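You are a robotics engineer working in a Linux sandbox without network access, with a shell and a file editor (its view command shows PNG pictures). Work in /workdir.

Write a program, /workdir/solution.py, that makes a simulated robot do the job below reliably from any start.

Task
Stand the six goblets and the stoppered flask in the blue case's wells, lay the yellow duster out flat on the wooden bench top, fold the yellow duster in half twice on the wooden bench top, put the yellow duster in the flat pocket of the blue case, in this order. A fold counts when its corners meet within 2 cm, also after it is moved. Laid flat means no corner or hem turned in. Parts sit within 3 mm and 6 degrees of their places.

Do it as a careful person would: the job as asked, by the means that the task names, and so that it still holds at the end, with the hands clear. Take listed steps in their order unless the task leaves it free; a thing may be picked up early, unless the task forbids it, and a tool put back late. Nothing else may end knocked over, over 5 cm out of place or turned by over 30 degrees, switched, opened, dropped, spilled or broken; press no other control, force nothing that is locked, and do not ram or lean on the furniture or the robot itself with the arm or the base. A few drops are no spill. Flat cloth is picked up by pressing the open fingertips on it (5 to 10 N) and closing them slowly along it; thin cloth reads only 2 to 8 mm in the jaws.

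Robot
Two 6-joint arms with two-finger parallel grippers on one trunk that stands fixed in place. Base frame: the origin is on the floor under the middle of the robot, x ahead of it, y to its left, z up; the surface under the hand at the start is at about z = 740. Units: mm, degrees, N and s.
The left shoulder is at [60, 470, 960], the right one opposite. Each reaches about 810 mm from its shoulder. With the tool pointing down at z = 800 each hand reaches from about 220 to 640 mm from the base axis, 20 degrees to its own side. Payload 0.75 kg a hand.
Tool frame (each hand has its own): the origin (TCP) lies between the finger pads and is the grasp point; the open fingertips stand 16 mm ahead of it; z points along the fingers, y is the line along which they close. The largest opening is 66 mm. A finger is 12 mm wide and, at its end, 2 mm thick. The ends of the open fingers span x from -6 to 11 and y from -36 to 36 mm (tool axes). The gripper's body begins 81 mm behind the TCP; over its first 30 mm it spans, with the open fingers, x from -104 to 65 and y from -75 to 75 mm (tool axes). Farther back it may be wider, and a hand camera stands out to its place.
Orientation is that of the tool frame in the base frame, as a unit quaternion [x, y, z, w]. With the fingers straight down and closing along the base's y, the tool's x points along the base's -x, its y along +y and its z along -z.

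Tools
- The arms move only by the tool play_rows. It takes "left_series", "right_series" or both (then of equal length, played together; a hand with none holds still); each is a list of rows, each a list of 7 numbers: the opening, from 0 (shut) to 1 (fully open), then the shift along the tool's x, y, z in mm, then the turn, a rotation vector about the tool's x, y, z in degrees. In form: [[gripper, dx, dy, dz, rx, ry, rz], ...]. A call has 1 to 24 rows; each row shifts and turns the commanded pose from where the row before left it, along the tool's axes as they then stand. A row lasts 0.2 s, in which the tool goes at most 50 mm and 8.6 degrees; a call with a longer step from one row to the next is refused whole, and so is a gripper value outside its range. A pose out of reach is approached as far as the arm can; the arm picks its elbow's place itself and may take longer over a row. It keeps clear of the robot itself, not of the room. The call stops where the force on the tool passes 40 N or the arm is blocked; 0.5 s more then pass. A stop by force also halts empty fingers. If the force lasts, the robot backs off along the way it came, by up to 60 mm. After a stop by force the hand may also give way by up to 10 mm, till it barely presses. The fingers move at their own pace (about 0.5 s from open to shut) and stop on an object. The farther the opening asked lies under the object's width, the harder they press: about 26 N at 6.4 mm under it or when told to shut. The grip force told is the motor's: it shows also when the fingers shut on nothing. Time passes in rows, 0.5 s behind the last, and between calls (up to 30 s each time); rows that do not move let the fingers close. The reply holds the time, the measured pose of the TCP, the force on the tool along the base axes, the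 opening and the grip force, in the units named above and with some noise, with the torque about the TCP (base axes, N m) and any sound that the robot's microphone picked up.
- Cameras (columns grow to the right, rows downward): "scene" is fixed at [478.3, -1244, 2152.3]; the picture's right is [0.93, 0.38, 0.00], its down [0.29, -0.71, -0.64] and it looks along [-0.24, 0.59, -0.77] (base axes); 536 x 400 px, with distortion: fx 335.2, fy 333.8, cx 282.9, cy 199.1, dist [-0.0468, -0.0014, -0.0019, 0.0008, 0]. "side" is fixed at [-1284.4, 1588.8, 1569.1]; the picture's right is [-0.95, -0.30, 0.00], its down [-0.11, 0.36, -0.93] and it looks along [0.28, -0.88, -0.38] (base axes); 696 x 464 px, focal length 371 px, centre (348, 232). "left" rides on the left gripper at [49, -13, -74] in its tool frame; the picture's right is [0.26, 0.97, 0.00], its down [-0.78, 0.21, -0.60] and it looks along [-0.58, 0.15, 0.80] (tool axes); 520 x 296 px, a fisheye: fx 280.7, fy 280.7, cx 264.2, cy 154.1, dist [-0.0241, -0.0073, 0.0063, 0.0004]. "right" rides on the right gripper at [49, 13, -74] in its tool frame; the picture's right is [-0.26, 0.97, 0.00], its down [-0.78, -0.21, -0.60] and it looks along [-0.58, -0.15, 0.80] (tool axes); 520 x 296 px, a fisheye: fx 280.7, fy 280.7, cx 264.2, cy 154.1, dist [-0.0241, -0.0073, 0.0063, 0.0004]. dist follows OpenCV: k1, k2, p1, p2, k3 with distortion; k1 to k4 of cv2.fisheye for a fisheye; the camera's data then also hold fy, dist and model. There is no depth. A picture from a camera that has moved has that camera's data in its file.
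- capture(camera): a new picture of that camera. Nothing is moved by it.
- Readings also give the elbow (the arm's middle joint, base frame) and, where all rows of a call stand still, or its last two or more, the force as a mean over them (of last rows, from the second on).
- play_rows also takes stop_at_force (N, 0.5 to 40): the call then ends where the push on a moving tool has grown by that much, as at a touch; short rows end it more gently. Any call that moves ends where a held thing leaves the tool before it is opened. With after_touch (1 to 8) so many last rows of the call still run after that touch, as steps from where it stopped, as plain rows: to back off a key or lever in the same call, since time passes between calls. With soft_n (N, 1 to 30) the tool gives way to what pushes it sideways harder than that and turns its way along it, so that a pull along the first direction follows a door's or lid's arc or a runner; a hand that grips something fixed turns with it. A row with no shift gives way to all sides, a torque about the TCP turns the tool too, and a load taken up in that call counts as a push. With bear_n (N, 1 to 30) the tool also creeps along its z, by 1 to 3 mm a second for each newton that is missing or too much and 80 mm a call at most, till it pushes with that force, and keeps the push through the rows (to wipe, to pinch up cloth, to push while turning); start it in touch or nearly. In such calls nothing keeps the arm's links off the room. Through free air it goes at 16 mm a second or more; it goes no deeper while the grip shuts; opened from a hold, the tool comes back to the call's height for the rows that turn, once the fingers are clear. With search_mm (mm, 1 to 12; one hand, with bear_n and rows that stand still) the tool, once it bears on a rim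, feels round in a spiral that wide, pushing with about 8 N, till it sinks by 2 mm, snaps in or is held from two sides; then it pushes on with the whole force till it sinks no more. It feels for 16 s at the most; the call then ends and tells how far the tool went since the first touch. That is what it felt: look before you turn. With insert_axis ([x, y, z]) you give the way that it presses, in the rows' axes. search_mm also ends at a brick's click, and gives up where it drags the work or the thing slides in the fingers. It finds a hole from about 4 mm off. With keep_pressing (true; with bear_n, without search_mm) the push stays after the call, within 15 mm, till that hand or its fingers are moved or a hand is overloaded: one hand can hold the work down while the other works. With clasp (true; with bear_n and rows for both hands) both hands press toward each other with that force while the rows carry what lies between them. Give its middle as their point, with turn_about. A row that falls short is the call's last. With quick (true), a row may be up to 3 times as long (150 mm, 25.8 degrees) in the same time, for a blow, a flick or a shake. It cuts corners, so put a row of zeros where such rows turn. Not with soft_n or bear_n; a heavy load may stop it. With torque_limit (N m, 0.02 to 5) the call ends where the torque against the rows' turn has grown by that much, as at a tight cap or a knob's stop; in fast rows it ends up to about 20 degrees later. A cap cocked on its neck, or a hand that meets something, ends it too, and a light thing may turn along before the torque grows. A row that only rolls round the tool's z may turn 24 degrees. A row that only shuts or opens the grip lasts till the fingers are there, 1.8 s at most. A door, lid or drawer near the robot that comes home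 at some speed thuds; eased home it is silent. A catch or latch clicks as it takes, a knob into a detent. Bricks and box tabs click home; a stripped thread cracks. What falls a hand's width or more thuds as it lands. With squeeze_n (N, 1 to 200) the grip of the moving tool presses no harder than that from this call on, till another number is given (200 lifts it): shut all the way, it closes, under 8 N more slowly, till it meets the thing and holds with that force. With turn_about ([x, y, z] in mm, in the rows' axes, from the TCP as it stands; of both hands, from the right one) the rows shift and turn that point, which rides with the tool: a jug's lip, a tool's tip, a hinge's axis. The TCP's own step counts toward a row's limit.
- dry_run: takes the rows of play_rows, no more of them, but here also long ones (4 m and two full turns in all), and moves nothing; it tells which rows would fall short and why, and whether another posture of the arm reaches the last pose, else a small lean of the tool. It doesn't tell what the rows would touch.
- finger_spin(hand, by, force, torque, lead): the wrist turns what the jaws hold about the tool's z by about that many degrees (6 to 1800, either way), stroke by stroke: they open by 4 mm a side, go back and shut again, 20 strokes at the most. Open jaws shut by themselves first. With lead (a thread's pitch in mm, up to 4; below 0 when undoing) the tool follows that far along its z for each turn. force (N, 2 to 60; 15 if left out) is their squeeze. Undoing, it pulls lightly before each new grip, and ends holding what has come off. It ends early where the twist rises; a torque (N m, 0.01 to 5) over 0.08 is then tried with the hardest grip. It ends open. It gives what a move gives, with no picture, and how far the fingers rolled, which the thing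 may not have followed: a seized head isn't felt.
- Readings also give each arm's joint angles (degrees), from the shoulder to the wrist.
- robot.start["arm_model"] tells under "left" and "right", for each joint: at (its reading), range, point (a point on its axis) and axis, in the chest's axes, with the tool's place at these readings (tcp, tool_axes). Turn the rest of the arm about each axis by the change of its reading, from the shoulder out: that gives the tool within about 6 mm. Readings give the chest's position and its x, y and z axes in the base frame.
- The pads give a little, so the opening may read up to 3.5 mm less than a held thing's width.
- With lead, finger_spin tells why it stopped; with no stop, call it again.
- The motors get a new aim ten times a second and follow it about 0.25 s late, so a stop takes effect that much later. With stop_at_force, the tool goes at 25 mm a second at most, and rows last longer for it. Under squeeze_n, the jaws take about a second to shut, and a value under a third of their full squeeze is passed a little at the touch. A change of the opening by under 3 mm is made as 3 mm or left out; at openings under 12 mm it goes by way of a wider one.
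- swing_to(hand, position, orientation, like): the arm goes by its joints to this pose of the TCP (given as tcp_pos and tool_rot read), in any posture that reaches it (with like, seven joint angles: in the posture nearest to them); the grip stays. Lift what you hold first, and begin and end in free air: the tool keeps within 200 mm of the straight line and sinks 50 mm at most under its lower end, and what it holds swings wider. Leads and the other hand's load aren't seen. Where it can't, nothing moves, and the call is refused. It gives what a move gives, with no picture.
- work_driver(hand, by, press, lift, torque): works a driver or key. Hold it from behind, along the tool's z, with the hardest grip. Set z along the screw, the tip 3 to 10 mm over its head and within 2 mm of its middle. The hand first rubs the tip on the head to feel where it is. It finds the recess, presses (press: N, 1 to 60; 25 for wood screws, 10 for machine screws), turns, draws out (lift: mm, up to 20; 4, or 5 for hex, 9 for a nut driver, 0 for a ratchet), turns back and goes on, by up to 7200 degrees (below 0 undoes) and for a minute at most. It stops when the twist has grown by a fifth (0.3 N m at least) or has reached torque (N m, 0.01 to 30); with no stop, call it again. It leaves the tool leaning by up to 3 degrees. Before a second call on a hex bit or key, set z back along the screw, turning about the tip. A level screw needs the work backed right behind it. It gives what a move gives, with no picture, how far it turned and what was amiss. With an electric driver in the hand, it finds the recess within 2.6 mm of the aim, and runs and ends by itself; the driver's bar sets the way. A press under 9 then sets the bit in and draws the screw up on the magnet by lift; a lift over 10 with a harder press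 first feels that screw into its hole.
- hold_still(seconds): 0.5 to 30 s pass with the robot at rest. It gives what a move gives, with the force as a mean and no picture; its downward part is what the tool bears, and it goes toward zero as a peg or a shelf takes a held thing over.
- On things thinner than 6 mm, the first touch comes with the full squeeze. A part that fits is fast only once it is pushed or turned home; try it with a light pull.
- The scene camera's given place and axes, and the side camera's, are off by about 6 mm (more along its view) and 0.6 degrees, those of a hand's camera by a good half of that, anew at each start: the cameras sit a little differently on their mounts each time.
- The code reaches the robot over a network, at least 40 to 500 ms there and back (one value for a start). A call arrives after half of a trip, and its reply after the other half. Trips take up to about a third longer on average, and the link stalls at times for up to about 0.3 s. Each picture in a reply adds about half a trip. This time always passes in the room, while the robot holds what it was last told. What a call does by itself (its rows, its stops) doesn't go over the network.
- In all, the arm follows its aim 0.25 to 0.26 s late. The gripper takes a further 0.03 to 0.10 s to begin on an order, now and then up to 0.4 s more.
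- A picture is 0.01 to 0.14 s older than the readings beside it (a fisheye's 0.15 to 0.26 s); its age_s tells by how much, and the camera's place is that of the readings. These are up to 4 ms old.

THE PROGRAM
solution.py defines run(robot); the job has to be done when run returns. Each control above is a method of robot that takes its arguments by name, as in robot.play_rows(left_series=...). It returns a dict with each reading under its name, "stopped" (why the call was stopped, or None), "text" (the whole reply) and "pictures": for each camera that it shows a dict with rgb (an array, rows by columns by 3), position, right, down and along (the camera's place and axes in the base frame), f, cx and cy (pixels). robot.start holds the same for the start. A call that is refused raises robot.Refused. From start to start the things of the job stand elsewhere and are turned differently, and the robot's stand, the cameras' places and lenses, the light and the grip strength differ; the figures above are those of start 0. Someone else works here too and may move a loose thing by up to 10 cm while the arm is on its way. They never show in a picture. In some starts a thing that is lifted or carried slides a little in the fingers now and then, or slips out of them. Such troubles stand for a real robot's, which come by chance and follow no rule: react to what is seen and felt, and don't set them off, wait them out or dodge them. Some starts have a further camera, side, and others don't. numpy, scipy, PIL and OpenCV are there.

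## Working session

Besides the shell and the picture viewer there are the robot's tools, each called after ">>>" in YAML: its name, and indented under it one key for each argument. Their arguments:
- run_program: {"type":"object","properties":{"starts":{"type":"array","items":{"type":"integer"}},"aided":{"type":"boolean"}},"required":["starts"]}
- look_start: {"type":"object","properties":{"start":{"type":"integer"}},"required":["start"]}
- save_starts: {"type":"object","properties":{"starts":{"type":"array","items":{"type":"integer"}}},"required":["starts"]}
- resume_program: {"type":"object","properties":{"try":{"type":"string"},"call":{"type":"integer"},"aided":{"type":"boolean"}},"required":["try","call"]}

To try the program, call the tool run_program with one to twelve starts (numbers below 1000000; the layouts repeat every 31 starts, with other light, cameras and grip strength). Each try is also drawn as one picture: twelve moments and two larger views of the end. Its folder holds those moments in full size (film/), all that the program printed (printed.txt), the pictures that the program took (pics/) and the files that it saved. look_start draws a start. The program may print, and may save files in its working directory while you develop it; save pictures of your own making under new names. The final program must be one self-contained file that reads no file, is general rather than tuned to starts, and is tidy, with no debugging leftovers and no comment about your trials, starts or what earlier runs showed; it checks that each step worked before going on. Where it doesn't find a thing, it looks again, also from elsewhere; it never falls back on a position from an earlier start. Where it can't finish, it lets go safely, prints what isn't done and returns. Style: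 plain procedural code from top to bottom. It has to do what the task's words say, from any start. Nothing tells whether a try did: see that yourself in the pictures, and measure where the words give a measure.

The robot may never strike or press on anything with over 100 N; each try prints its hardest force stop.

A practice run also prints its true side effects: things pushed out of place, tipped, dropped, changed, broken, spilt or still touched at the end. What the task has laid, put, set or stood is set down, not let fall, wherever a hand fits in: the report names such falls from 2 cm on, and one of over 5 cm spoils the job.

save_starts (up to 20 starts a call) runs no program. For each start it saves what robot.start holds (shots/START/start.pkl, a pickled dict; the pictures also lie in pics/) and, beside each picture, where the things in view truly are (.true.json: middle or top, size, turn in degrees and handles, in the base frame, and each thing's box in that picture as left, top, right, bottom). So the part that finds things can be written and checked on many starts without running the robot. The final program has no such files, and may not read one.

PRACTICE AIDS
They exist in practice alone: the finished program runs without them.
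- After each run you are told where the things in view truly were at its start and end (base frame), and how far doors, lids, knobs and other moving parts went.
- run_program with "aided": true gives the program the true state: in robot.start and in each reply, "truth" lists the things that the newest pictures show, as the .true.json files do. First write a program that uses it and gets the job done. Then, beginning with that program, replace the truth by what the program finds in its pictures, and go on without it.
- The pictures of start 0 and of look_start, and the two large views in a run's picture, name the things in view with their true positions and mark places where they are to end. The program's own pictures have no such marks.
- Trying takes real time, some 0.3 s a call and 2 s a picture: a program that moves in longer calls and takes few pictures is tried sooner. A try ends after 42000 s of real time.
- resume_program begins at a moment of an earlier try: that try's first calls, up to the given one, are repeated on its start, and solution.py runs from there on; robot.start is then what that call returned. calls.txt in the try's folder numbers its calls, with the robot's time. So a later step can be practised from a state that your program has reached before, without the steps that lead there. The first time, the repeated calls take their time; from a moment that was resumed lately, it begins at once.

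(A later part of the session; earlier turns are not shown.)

View /workdir/v/a.png

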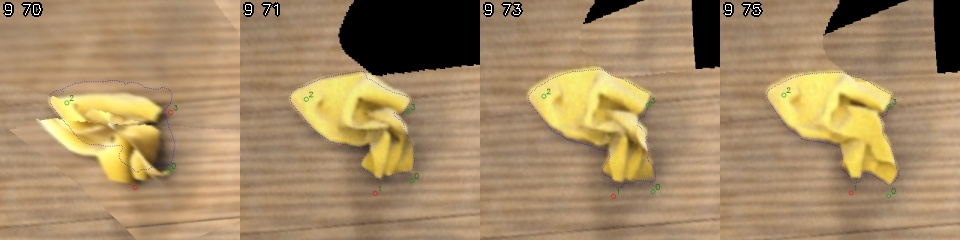

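```bash
cd /workdir && cp -r src v/src_079 && cat src/f_fold.py src/f_pack.py src/i_run.py && cat ed.py src/t_cloth.py src/t_lib.py src/t_respread.py src/t_scrape.py
```

```text
# ---------------------------------------------------------------- folding

# As LAYING, for cloth that hangs doubled.
HALF_LAYING = np.array([(0, 138), (24, 114), (60, 86), (104, 48), (130, 18), (144, 8)])
GAIN = 6.5                       # the far half comes to lie on top, and reaches so much farther there
OVERHANG = 25.0                  # of the duster over the bench's end, for a clamp on both its faces


def resurvey(points, share):
    """Map the duster again; it has to cover about this share of its full size."""
    shape = survey(points)
    if shape is None or not 0.86 * share < shape["area"] / DUSTER ** 2 < 1.17 * share:
        raise Trouble("the duster does not lie as it should")
    return shape


def lengthwise(frame):
    """The heading of the frame's near and far sides."""
    return heading(frame[3] + frame[2] - frame[0] - frame[1])


def middle_pinch(hand, spot, inward):
    """A pinch just inside a side hem, with its pleat across that hem; None if out of reach."""
    poses = (pinch_pose(hand, spot + inset * inward, heading(inward) + off)
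             for off, inset in product((0, -5, 5, -10, 10), (14, 22, 30, 9)))
    return next((T for T in poses if T is not None), None)


def hems_beside(hand, inward):
    """How far the near and the far hem lie from a hand's fingertips, by its own camera; nan where it cannot tell."""
    view, reaches = snap(hand), []
    view["tag"] = "hems"; view["dots"] = []  #DEV
    score, (r, g, _) = yellowness_on_bench(view), np.moveaxis(cv2.blur(view["image"], (3, 3)), -1, 0)
    score[(r < 85) | (score < 1) & (r < 1.1 * g)] = np.nan       # neither cloth nor wood
    ahead, aside = np.meshgrid(np.arange(-6, 150, 3.0), np.arange(50, 190.0), indexing="ij")
    for side in (-1, 1):
        outward = toward(heading(inward) + 90 * side * SIDE[hand])
        grid = np.r_[tip_of(hand)[:2], BENCH + 1] + ahead[..., None] * np.r_[inward, 0] + aside[..., None] * outward
        seen = sample(score, project(view, grid), np.nan)
        edge = (seen[:, :-6] > 1) & (seen[:, 3:-3] < 1) & (seen[:, 6:] < 1) & (grid[:, :-6, 0] > BENCH_EDGE)
        along, off = ahead[edge.any(1), 0], (aside[:, :-6] * edge).max(1)[edge.any(1)] + 0.5
        view["dots"] += list(np.r_[tip_of(hand)[:2], BENCH + 1] + along[:, None] * np.r_[inward, 0] + off[:, None] * outward)  #DEV
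        near = np.abs(off - np.percentile((aside * (seen > 1)).max(1), 90)) < 12
        if np.sum(near) < 8:
            reaches.append(np.nan)
            continue
        slope = np.polyfit(along[near], off[near], 1)[0] * min(np.ptp(along[near]) / 120, 1) ** 2
        reaches.append(np.median((off - slope * along)[near]))
        dev_print("  hem", side, np.sum(near), "from", along[near].min(), "to", along[near].max(), "slope", round(np.degrees(slope), 1), "at", round(reaches[-1], 1))  #DEV
    dev_hems(hand, inward, reaches)  #DEV
    return np.array(reaches)


def aim_at_middle(hand, T, inward, size, extra):
    """Look from just above the pinch T, and shift it till the far half is `extra` longer than the near one."""
    go(hand, raised(hand, T, 150), grip=FULL)
    go(hand, raised(hand, T, 85), rest=2)
    near, far = hems_beside(hand, inward)
    forward, tip = toward(heading(inward) + 90 * SIDE[hand])[:2], carry(T, FINGERTIP)[:2]
    shift = far - ((size if np.isnan(near) else near + far) + extra) / 2 + (tip_of(hand)[:2] - tip) @ forward
    dev_print("aim", hand, "shift", round(shift, 1), "extra", round(extra, 1), "size", round(size), round(near + far, 1))  #DEV
    poses = (pinch_pose(hand, tip + np.clip(np.nan_to_num(shift), -16, 16) * forward, stance(T)[3] + off) for off in (0, -5, -10))
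    return next((P for P in poses if P is not None), None)


def folding_place(yaw):
    """Where the flat duster's middle is to lie for the right hand to reach the middle of its right hem."""
    y = board_side() + 56
    for x in range(395, 295, -5):
        if pinch_pose("right", (x + 18, y), yaw) is not None:
            return np.array([x, y]) + 122 * toward(yaw)[:2]
    raise Trouble("the right hand cannot reach the bench beside the case")


def take_middles(shape):
    """Slide the flat duster to where both hands reach it, and pinch the middles of its side hems.

    Returns how far its far hem lies to the left of its near one."""
    yaw = 86
    goal = folding_place(yaw)
    for _ in range(8):
        frame = frame_of(shape)
        frame = np.roll(frame, -int(np.argmin([abs(wrapped(heading(frame[k - 1] - frame[k]) - yaw)) for k in range(4)])), 0)
        whole = frame[[0, 3], 0].min() > BENCH_EDGE - 5
        size, ahead = sides_of(frame)[[0, 2]].mean() if whole else DUSTER - 3, unit(frame[1] + frame[2] - frame[0] - frame[3])
        leftward = unit(frame[2] - frame[1] + whole * (frame[3] - frame[0]))
        skew, poses = DUSTER * ahead @ leftward, {}
        for hand, corner in (("right", frame[1]), ("left", frame[2])):
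            poses[hand] = middle_pinch(hand, corner - (size - GAIN) / 2 * ahead, -SIDE[hand] * leftward)
        dev_print("frame", frame.round().tolist(), "goal", goal.round(), "skew", round(skew, 1)); dev_report("")  #DEV
        for hand in ("right", "left"):
            if all(T is not None for T in poses.values()):
                extra = 0.45 * SIDE[hand] * skew - GAIN - WORLD["excess"][hand]
                poses[hand] = aim_at_middle(hand, poses[hand], -SIDE[hand] * leftward, size, extra)
        if all(T is not None for T in poses.values()):
            press_on("right", poses["right"])        # so that the other pinch does not shift the cloth under it
            if not (pinch("left", poses["left"]) and gather("right", poses["right"])):
                raise Trouble("a pinch missed")
            dev_now("pinched")  #DEV
            return skew
        slide(shape, goal - frame.mean(0), yaw - lengthwise(frame))
        shape = resurvey(box_round(goal, 330), 0.95)
    raise Trouble("the flat duster could not be slid within both hands' reach")


def check_halves(skew, slack):
    """Lift the pinched duster like a tent and see whether its corners would meet; if not, set it down again.

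    Returns how far to the left the upper half would come to lie."""
    start = {hand: tool(hand) for hand in ARM}
    forward = np.array([max(335 - min(tip_of(hand)[0] for hand in ARM), 0), 0, 0])
    lead({hand: [raised(hand, shifted(T, forward), height) for height in (20, 40)] for hand, T in start.items()}, speed=12, rest=3)
    dev_now("tent")  #DEV
    leftward = unit((tip_of("left") - tip_of("right"))[:2])
    excess = {hand: np.diff(hems_beside(hand, -SIDE[hand] * leftward))[0] + GAIN for hand in ARM}
    skew += 0.55 * np.nan_to_num(excess["right"] - excess["left"])
    dev_print("TENT excess", {h: round(e, 1) for h, e in excess.items()}, "along", round(skew, 1))  #DEV
    if any(np.hypot(more, skew) > 13 + slack for more in excess.values()) or DEV.get("undo"):
        for hand, more in excess.items():
            WORLD["excess"][hand] = np.clip(WORLD["excess"][hand] + 0.5 * np.nan_to_num(more), -10, 10)
        ahead = np.array([leftward[1], -leftward[0], 0])
        lead({hand: [shifted(T, forward + 4 * UP - 38 * ahead)] for hand, T in start.items()}, speed=12)
        middle = (tip_of("left") + tip_of("right"))[:2] / 2
        let_go(list(ARM))
        park("right")
        drag(middle + 85 * ahead[:2], 130 * ahead[:2], across=True)
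        raise Trouble("its halves came out unequal")
    return skew


def first_fold(shape, slack):
    """Lift the duster by its middle line till both halves hang together, and lay them down."""
    skew = check_halves(take_middles(shape), slack)
    lead({hand: [raised(hand, tool(hand), 110)] for hand in ARM}, speed=14)
    span, drift = length(tip_of("left") - tip_of("right")), np.clip(4 * skew, 0, 36)
    sweep([(436, 170, drift)], span - 5)
    span = stretch() - 10
    dev_print("skew", round(skew, 1), "drift", round(drift)); dev_now("hanging"); dev_mark("fold1up")  #DEV
    # Drawn down a little sideways, the upper half comes to lie that way on the lower one.
    sweep([(436 - ahead, height, drift * (1 - ahead / HALF_LAYING[-1, 0])) for ahead, height in HALF_LAYING], span, speed=14)
    let_go(list(ARM))
    park("right")
    strip = resurvey(box_round((360, board_side() + 180), 300), 0.5)
    dev_folded("FOLD1", strip); dev_mark("fold1")  #DEV
    if np.any(sides_of(frame_of(strip)) > np.tile([DUSTER / 2 + 6, DUSTER + 14], 2) + slack):
        raise Trouble("the corners do not meet after the first fold")
    return strip


def bench_end():
    """How far to the left the bench reaches: there the colour of its wood ends."""
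    for y in (520, 620, 420) if "bench end" not in WORLD else ():
        go("left", overhead(box_round((420, y), 300), 90), grip=FULL, rest=2)
        view = snap("left")
        r, _, b = np.moveaxis(view["image"] + 8, -1, 0)
        warmth = np.where(ARM["left"]["fingers"] | grown(yellowness(view) > 0.6, 3), np.nan, np.log(r / b))
        warmth = sample(warmth.astype(np.float32), project(view, level_grid(280, 520, y - 150, y + 250, BENCH, 1.0)), np.nan)
        steps = np.ma.masked_invalid(cv2.blur(warmth[:, :-8] - warmth[:, 8:], (5, 1)))
        step = np.where(steps.count(0) > 60, np.ma.median(steps, 0).filled(0), 0)
        dev_print("bench end", y - 146 + step.argmax(), step.max(), view["T"][:3, 3].round(), "board says", carry(WORLD["board"], [-45, 727, 0])[1])  #DEV
        if step.max() > 0.1 and steps.count(0)[max(step.argmax() - 6, 0):step.argmax() + 7].min() > 60:
            WORLD["bench end"] = y - 146.0 + step.argmax()
            break
    if "bench end" not in WORLD:
        raise Trouble("the bench's left end was not found")
    return WORLD["bench end"]


def sloping(spot, height, lean, yaw=0.0):
    """The left hand's pose with its fingers leaning to the left (or right) and closing in that plane."""
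    R = turn(2, yaw) @ turn(0, lean) @ aimed(0)
    return pose(np.array([spot[0], spot[1], BENCH + height]) - R @ FINGERTIP, R)


def from_outside(spot, height, yaw=0.0):
    """The left hand's pose for reaching in over the bench's end, as level as the arm can hold it."""
    poses = [sloping(spot, height, -lean, yaw) for lean in range(56, 30, -4)]
    return next((T for T in poses if reachable("left", shifted(T, (0, 45, 0)))), poses[-1])


def felt_end():
    """Where the left fingertips meet the bench's end; the camera may see it some millimetres off."""
    if "felt end" not in WORLD:
        T = from_outside((390, bench_end() + 16), -14)
        go("left", shifted(T, (0, 20, 90)), grip=0)
        move("left", T, speed=20)
        play({"left": still_rows("left", 14)}, bear_n=2, insert_axis=(-T[1, :3]).tolist())
        WORLD["felt end"] = np.clip(tip_of("left")[1] - 1, bench_end() - 12, bench_end() + 12)
        dev_print("felt", tip_of("left").round(1), "seen", bench_end(), ARM["left"]["force"])  #DEV
        trace("left", line(tool("left"), T) + line(T, shifted(T, (0, 20, 90))))
    return WORLD["felt end"]


def slide_to_end(shape, share, size):
    """Draw the folded duster, `size` long, along the bench till its left side sticks out over the bench's end."""
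    for _ in range(8):
        frame = frame_of(shape)
        along = toward(lengthwise(frame))[:2]
        if frame[:, 1].max() > bench_end():      # what droops looks shorter than it is
            frame[2:] += (size - (frame[2:].mean(0) - frame[:2].mean(0)) @ along) * along
        end = frame[2:].mean(0)
        shift, swivel = np.array([np.clip(end[0], 345, 395), bench_end() + OVERHANG]) - end, 90 - lengthwise(frame)
        dev_print("to end", shift.round(), round(swivel), "size", round(size))  #DEV
        if -5 < shift[1] < 5 and abs(swivel) < 5 and abs(shift[0]) < 15:
            return frame
        if shift[1] > 150:
            shift = shift * min(1, 170 / length(shift), (shift[1] - 40) / shift[1])
        arm = -58 * along if shift[1] > 0 else -(size - 40) * along
        drag(end + arm, shift + turn(2, swivel)[:2, :2] @ arm - arm, swivel, across=True)
        shape = resurvey(frame + shift, share)
    raise Trouble("the folded duster could not be slid to the bench's end")


def clamp_end(shape, share, inset):
    """Slide the folded duster to the bench's end, and clamp what sticks out `inset` from its far corner.

    The lower finger comes up under the cloth, which may droop, and stays there while the jaws shut."""
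    size = min(sides_of(frame_of(shape))[[1, 3]].mean(), DUSTER if share > 0.3 else DUSTER / 2 + 8)
    end = felt_end()
    for _ in range(3):
        frame = slide_to_end(shape, share, size)
        dev_folded("at end", shape, frame); WORLD["frame"] = frame; dev_mark("atend%d" % round(1 / share))  #DEV
        yaw, outward = lengthwise(frame) - 90, toward(lengthwise(frame))
        spot = frame[2] + inset * unit(frame[3] - frame[2])
        T = from_outside(spot + (end + 2 - spot[1]) * outward[:2], 1, yaw)
        widths, upper = np.linspace(FULL, 0, 8), T[:3, 1] * np.sign(T[2, 1])
        closing = [shifted(T, width / 2 * upper) for width in widths]
        low = shifted(closing[0], 1.5 * outward + (12 - FULL * upper[2]) * UP)
        before = shifted(low, 55 * outward + 12 * UP)
        go("left", shifted(before, 110 * UP), grip=FULL)
        trace("left", line(tool("left"), before) + line(before, low, 14) + line(low, closing[0], 12), rest=1)
        trace("left", closing, grips=widths, rest=3)
        if holds_cloth("left"):
            dev_print("clamp tip", tip_of("left").round(1), ARM["left"]["width"], ARM["left"]["force"], stance(T).round()); dev_now("clamped")  #DEV
            return frame, stance(T)[4]
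        unclamp()
        shape = resurvey(frame, share)
    raise Trouble("the clamp at the bench's end missed")


def unclamp():
    set_grip("left", 16)
    T = tool("left")
    trace("left", line(T, shifted(T, -45 * T[:3, 2]), 9))
    lead({"left": [raised("left", tool("left"), 60)]})


def second_fold(strip, slack):
    """Clamp one end of the strip and carry it over to the other end."""
    frame, lean = clamp_end(strip, 0.5, 52)
    yaw, tip = lengthwise(frame) - 90, tip_of("left")[:2]
    way = -toward(yaw + 90)[:2]
    reach = (frame[1:3].mean(0) - tip) @ way - 3.5
    lead({"left": [sloping(tip + reach * (1 - np.cos(a)) * way, 4 + 4 * a / np.pi + 0.88 * reach * np.sin(a) ** 1.4,
                           (50 + lean) * a / np.pi - lean, yaw) for a in np.linspace(0, np.pi, 29)[1:]]}, speed=30, rest=1)
    unclamp()
    square = resurvey(box_round(frame.mean(0) + 70 * way, 190), 0.25)
    dev_folded("FOLD2", square); dev_mark("fold2")  #DEV
    if sides_of(frame_of(square)).max() > DUSTER / 2 + 14 + slack:
        raise Trouble("the corners do not meet after the second fold")
    return square


# ---------------------------------------------------------------- into the pocket

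# The way of the clamp beside the corners, from the pocket's middle. Its last stroke draws out a lengthwise pleat.
INTO_POCKET = [(-16, -66, 122), (-12, -50, 102), (-5, -18, 72), (3, 15, 42), (8, 36, 18), (12, 44, 9), (37, 45, 9)]


def turn_square(square):
    """Turn the folded duster by a quarter, pressing near its corners, so that its hems face the bench's end."""
    frame = frame_of(square)
    spot = frame[1] + 58 * unit(frame.mean(0) - frame[1])
    goal = np.array([405, min(spot[1] + 170, bench_end() - 55)])
    if not drag(spot, goal - spot, 180 - lengthwise(frame), opening=44, across=True):
        raise Trouble("the folded duster is out of reach")
    square = resurvey(box_round(goal - 30, 190), 0.25)
    dev_folded("turned", square)  #DEV
    return square


def over_pocket(x, y, height):
    """The left hand's pose over a place in the pocket, leaning as far as the reach needs."""
    spot = carry(WORLD["case"], POCKET_MIDDLE + (x, y, 0))
    for lean in range(20, 80, 2):
        T = sloping(spot, POCKET - BENCH + height, -lean, heading(WORLD["case"][:3, 0]))
        if reachable("left", shifted(T, 10 * toward(bearing("left", spot)))):
            return T
    return None


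def look_into_pocket():
    go("left", overhead(box_round(carry(WORLD["case"], POCKET_MIDDLE), 200), 135), grip=FULL, rest=2)
    view = snap("left")
    refind_case(view)
    return shape_from(bench_map(view, POCKET + 4))


def carry_to_pocket(square):
    """Clamp all layers of the square beside their corners, and bring it to the pocket."""
    look_into_pocket()
    clamp_end(turn_square(square), 0.25, 38)
    lay_in_pocket()


def lay_in_pocket():
    """Lift the clamped square and draw it down into the pocket from the right to the left."""
    tip = tip_of("left")[:2]
    lead({"left": [sloping(tip - (0, back), height, lean) for back, height, lean in ((10, 60, -30), (50, 150, -20), (110, 210, -20))]}, speed=14)
    lead({"left": [over_pocket(-10, -55, 190)]}, speed=22, rest=5)
    lead({"left": [over_pocket(*station) for station in INTO_POCKET]}, speed=12, rest=1)
    unclamp()


def in_pocket(slack):
    """Look whether the duster lies wholly in the pocket, with its layers still on one another."""
    shape = look_into_pocket()
    dev_shape(shape, None, "glance"); dev_folded("PACKED", shape); dev_mark("packed")  #DEV
    dev_print("room", shape and np.r_[POCKET_SIZE / 2 + pocket_places(shape["outline"]).min(0), POCKET_SIZE / 2 - pocket_places(shape["outline"]).max(0)].round())  #DEV
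    return (shape is not None and shape["area"] > 0.19 * DUSTER ** 2 and sides_of(frame_of(shape)).max() < DUSTER / 2 + 17 + slack
            and np.all(np.abs(pocket_places(shape["outline"])) < POCKET_SIZE / 2 + 3))


def see_to_duster():
    """Lay the duster out, fold it twice and put it in the pocket; after a mishap, begin again."""
    WORLD["rods"] = [(carry(WORLD["case"], (x, y, POCKET)), carry(WORLD["case"], (x, y, 885 if radius > 20 else 830)), radius + 3)
                     for x, y, radius in WELLS]
    park("right")
    for attempt in range(20):
        try:
            shape = iron(find_duster())
            if shape is None:
                continue
            if not lies_flat(shape, min(2 + 0.4 * attempt, 6)):
                dev_print("SPREAD"); dev_budget()  #DEV
                spread(shape, attempt)
                continue
            dev_report("FLAT"); dev_mark("flat")  #DEV
            slack = 0.3 * attempt
            carry_to_pocket(second_fold(first_fold(shape, slack), slack))
            if in_pocket(slack):
                return
        except Trouble as trouble:
            print("The duster is begun again: %s." % trouble)
            dev_print("MISHAP", trouble); dev_now("mishap")  #DEV
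            put_duster_down()
    raise Trouble("the duster has been begun too often")


# ---------------------------------------------------------------- the job

def get_ready(robot):
    """Let each arm learn its errors from the case, with the other one out of its way."""
    wake_up(robot)
    for hand in ("right", "left"):
        park(OTHER[hand])
        calibrate(hand)
    park("left")


def let_go_safely():
    """Set down whatever is still held, and take both hands clear."""
    if ARM["right"]["grip"] == 0 and holding():
        anchor("right")
        move("right", raised("right", tool("right"), BENCH + 5 - tip_of("right")[2]), speed=8, stop_at_force=14)
        set_grip("right", 46)
    put_duster_down()


def run(robot):
    undone = ["the goblets and the stoppered flask are not all in their wells", "the duster is not folded and in the pocket"]
    try:
        get_ready(robot)
        stand_set()
        undone.pop(0)
        see_to_duster()
        print("The job is done.")
    except Trouble as trouble:
        print("Stopped, because %s. Not done: %s." % (trouble, "; ".join(undone)))
        dev_print("STOPPED", trouble)  #DEV
    try:
        let_go_safely()
    except Trouble as trouble:
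        print("The hands are not both clear: %s." % trouble)
        dev_print("NOT CLEAR", trouble)  #DEV
def sub(p, *pairs):
    s=open(p).read()
    for a,b in pairs:
        assert s.count(a)==1,(p,a,s.count(a))
        s=s.replace(a,b)
    open(p,'w').write(s)
def swap(p, name, text):
    """replace a whole top-level function"""
    s=open(p).read(); i=s.index("def %s("%name); j=s.find("\n\n\n",i); j=len(s)-1 if j<0 else j
    open(p,'w').write(s[:i]+text.strip("\n")+s[j:] if text else s[:i]+s[j+3:])

def main(robot):
    dev_begin(robot)
    DEV["budget"] = 3
    park("right")
    see_to_duster()
    dev_print("CLOTH DONE")


def dev_begin(robot):
    if not dev_resume(robot):
        wake_up(robot)
        park("left"); calibrate("right"); park("right"); calibrate("left")
        anchor("left"); dev_mark("cal")


def main(robot):
    dev_begin(robot)
    park("right")
    try:
        spread(find_duster(), 1)
    except Trouble as mishap:
        dev_print("MISHAP", mishap); dev_now("mishap")
        put_duster_down()
    dev_print(find_duster()["area"]); dev_report("end")

def main(robot):
    dev_begin(robot)
    shape = find_duster()
    for _ in range(3):
        shape = scrape(shape)
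        dev_report("scraped")
        if lies_flat(shape): break
    dev_mark("flat")
    carry_to_pocket(second_fold(first_fold(shape)))
    in_pocket()
```

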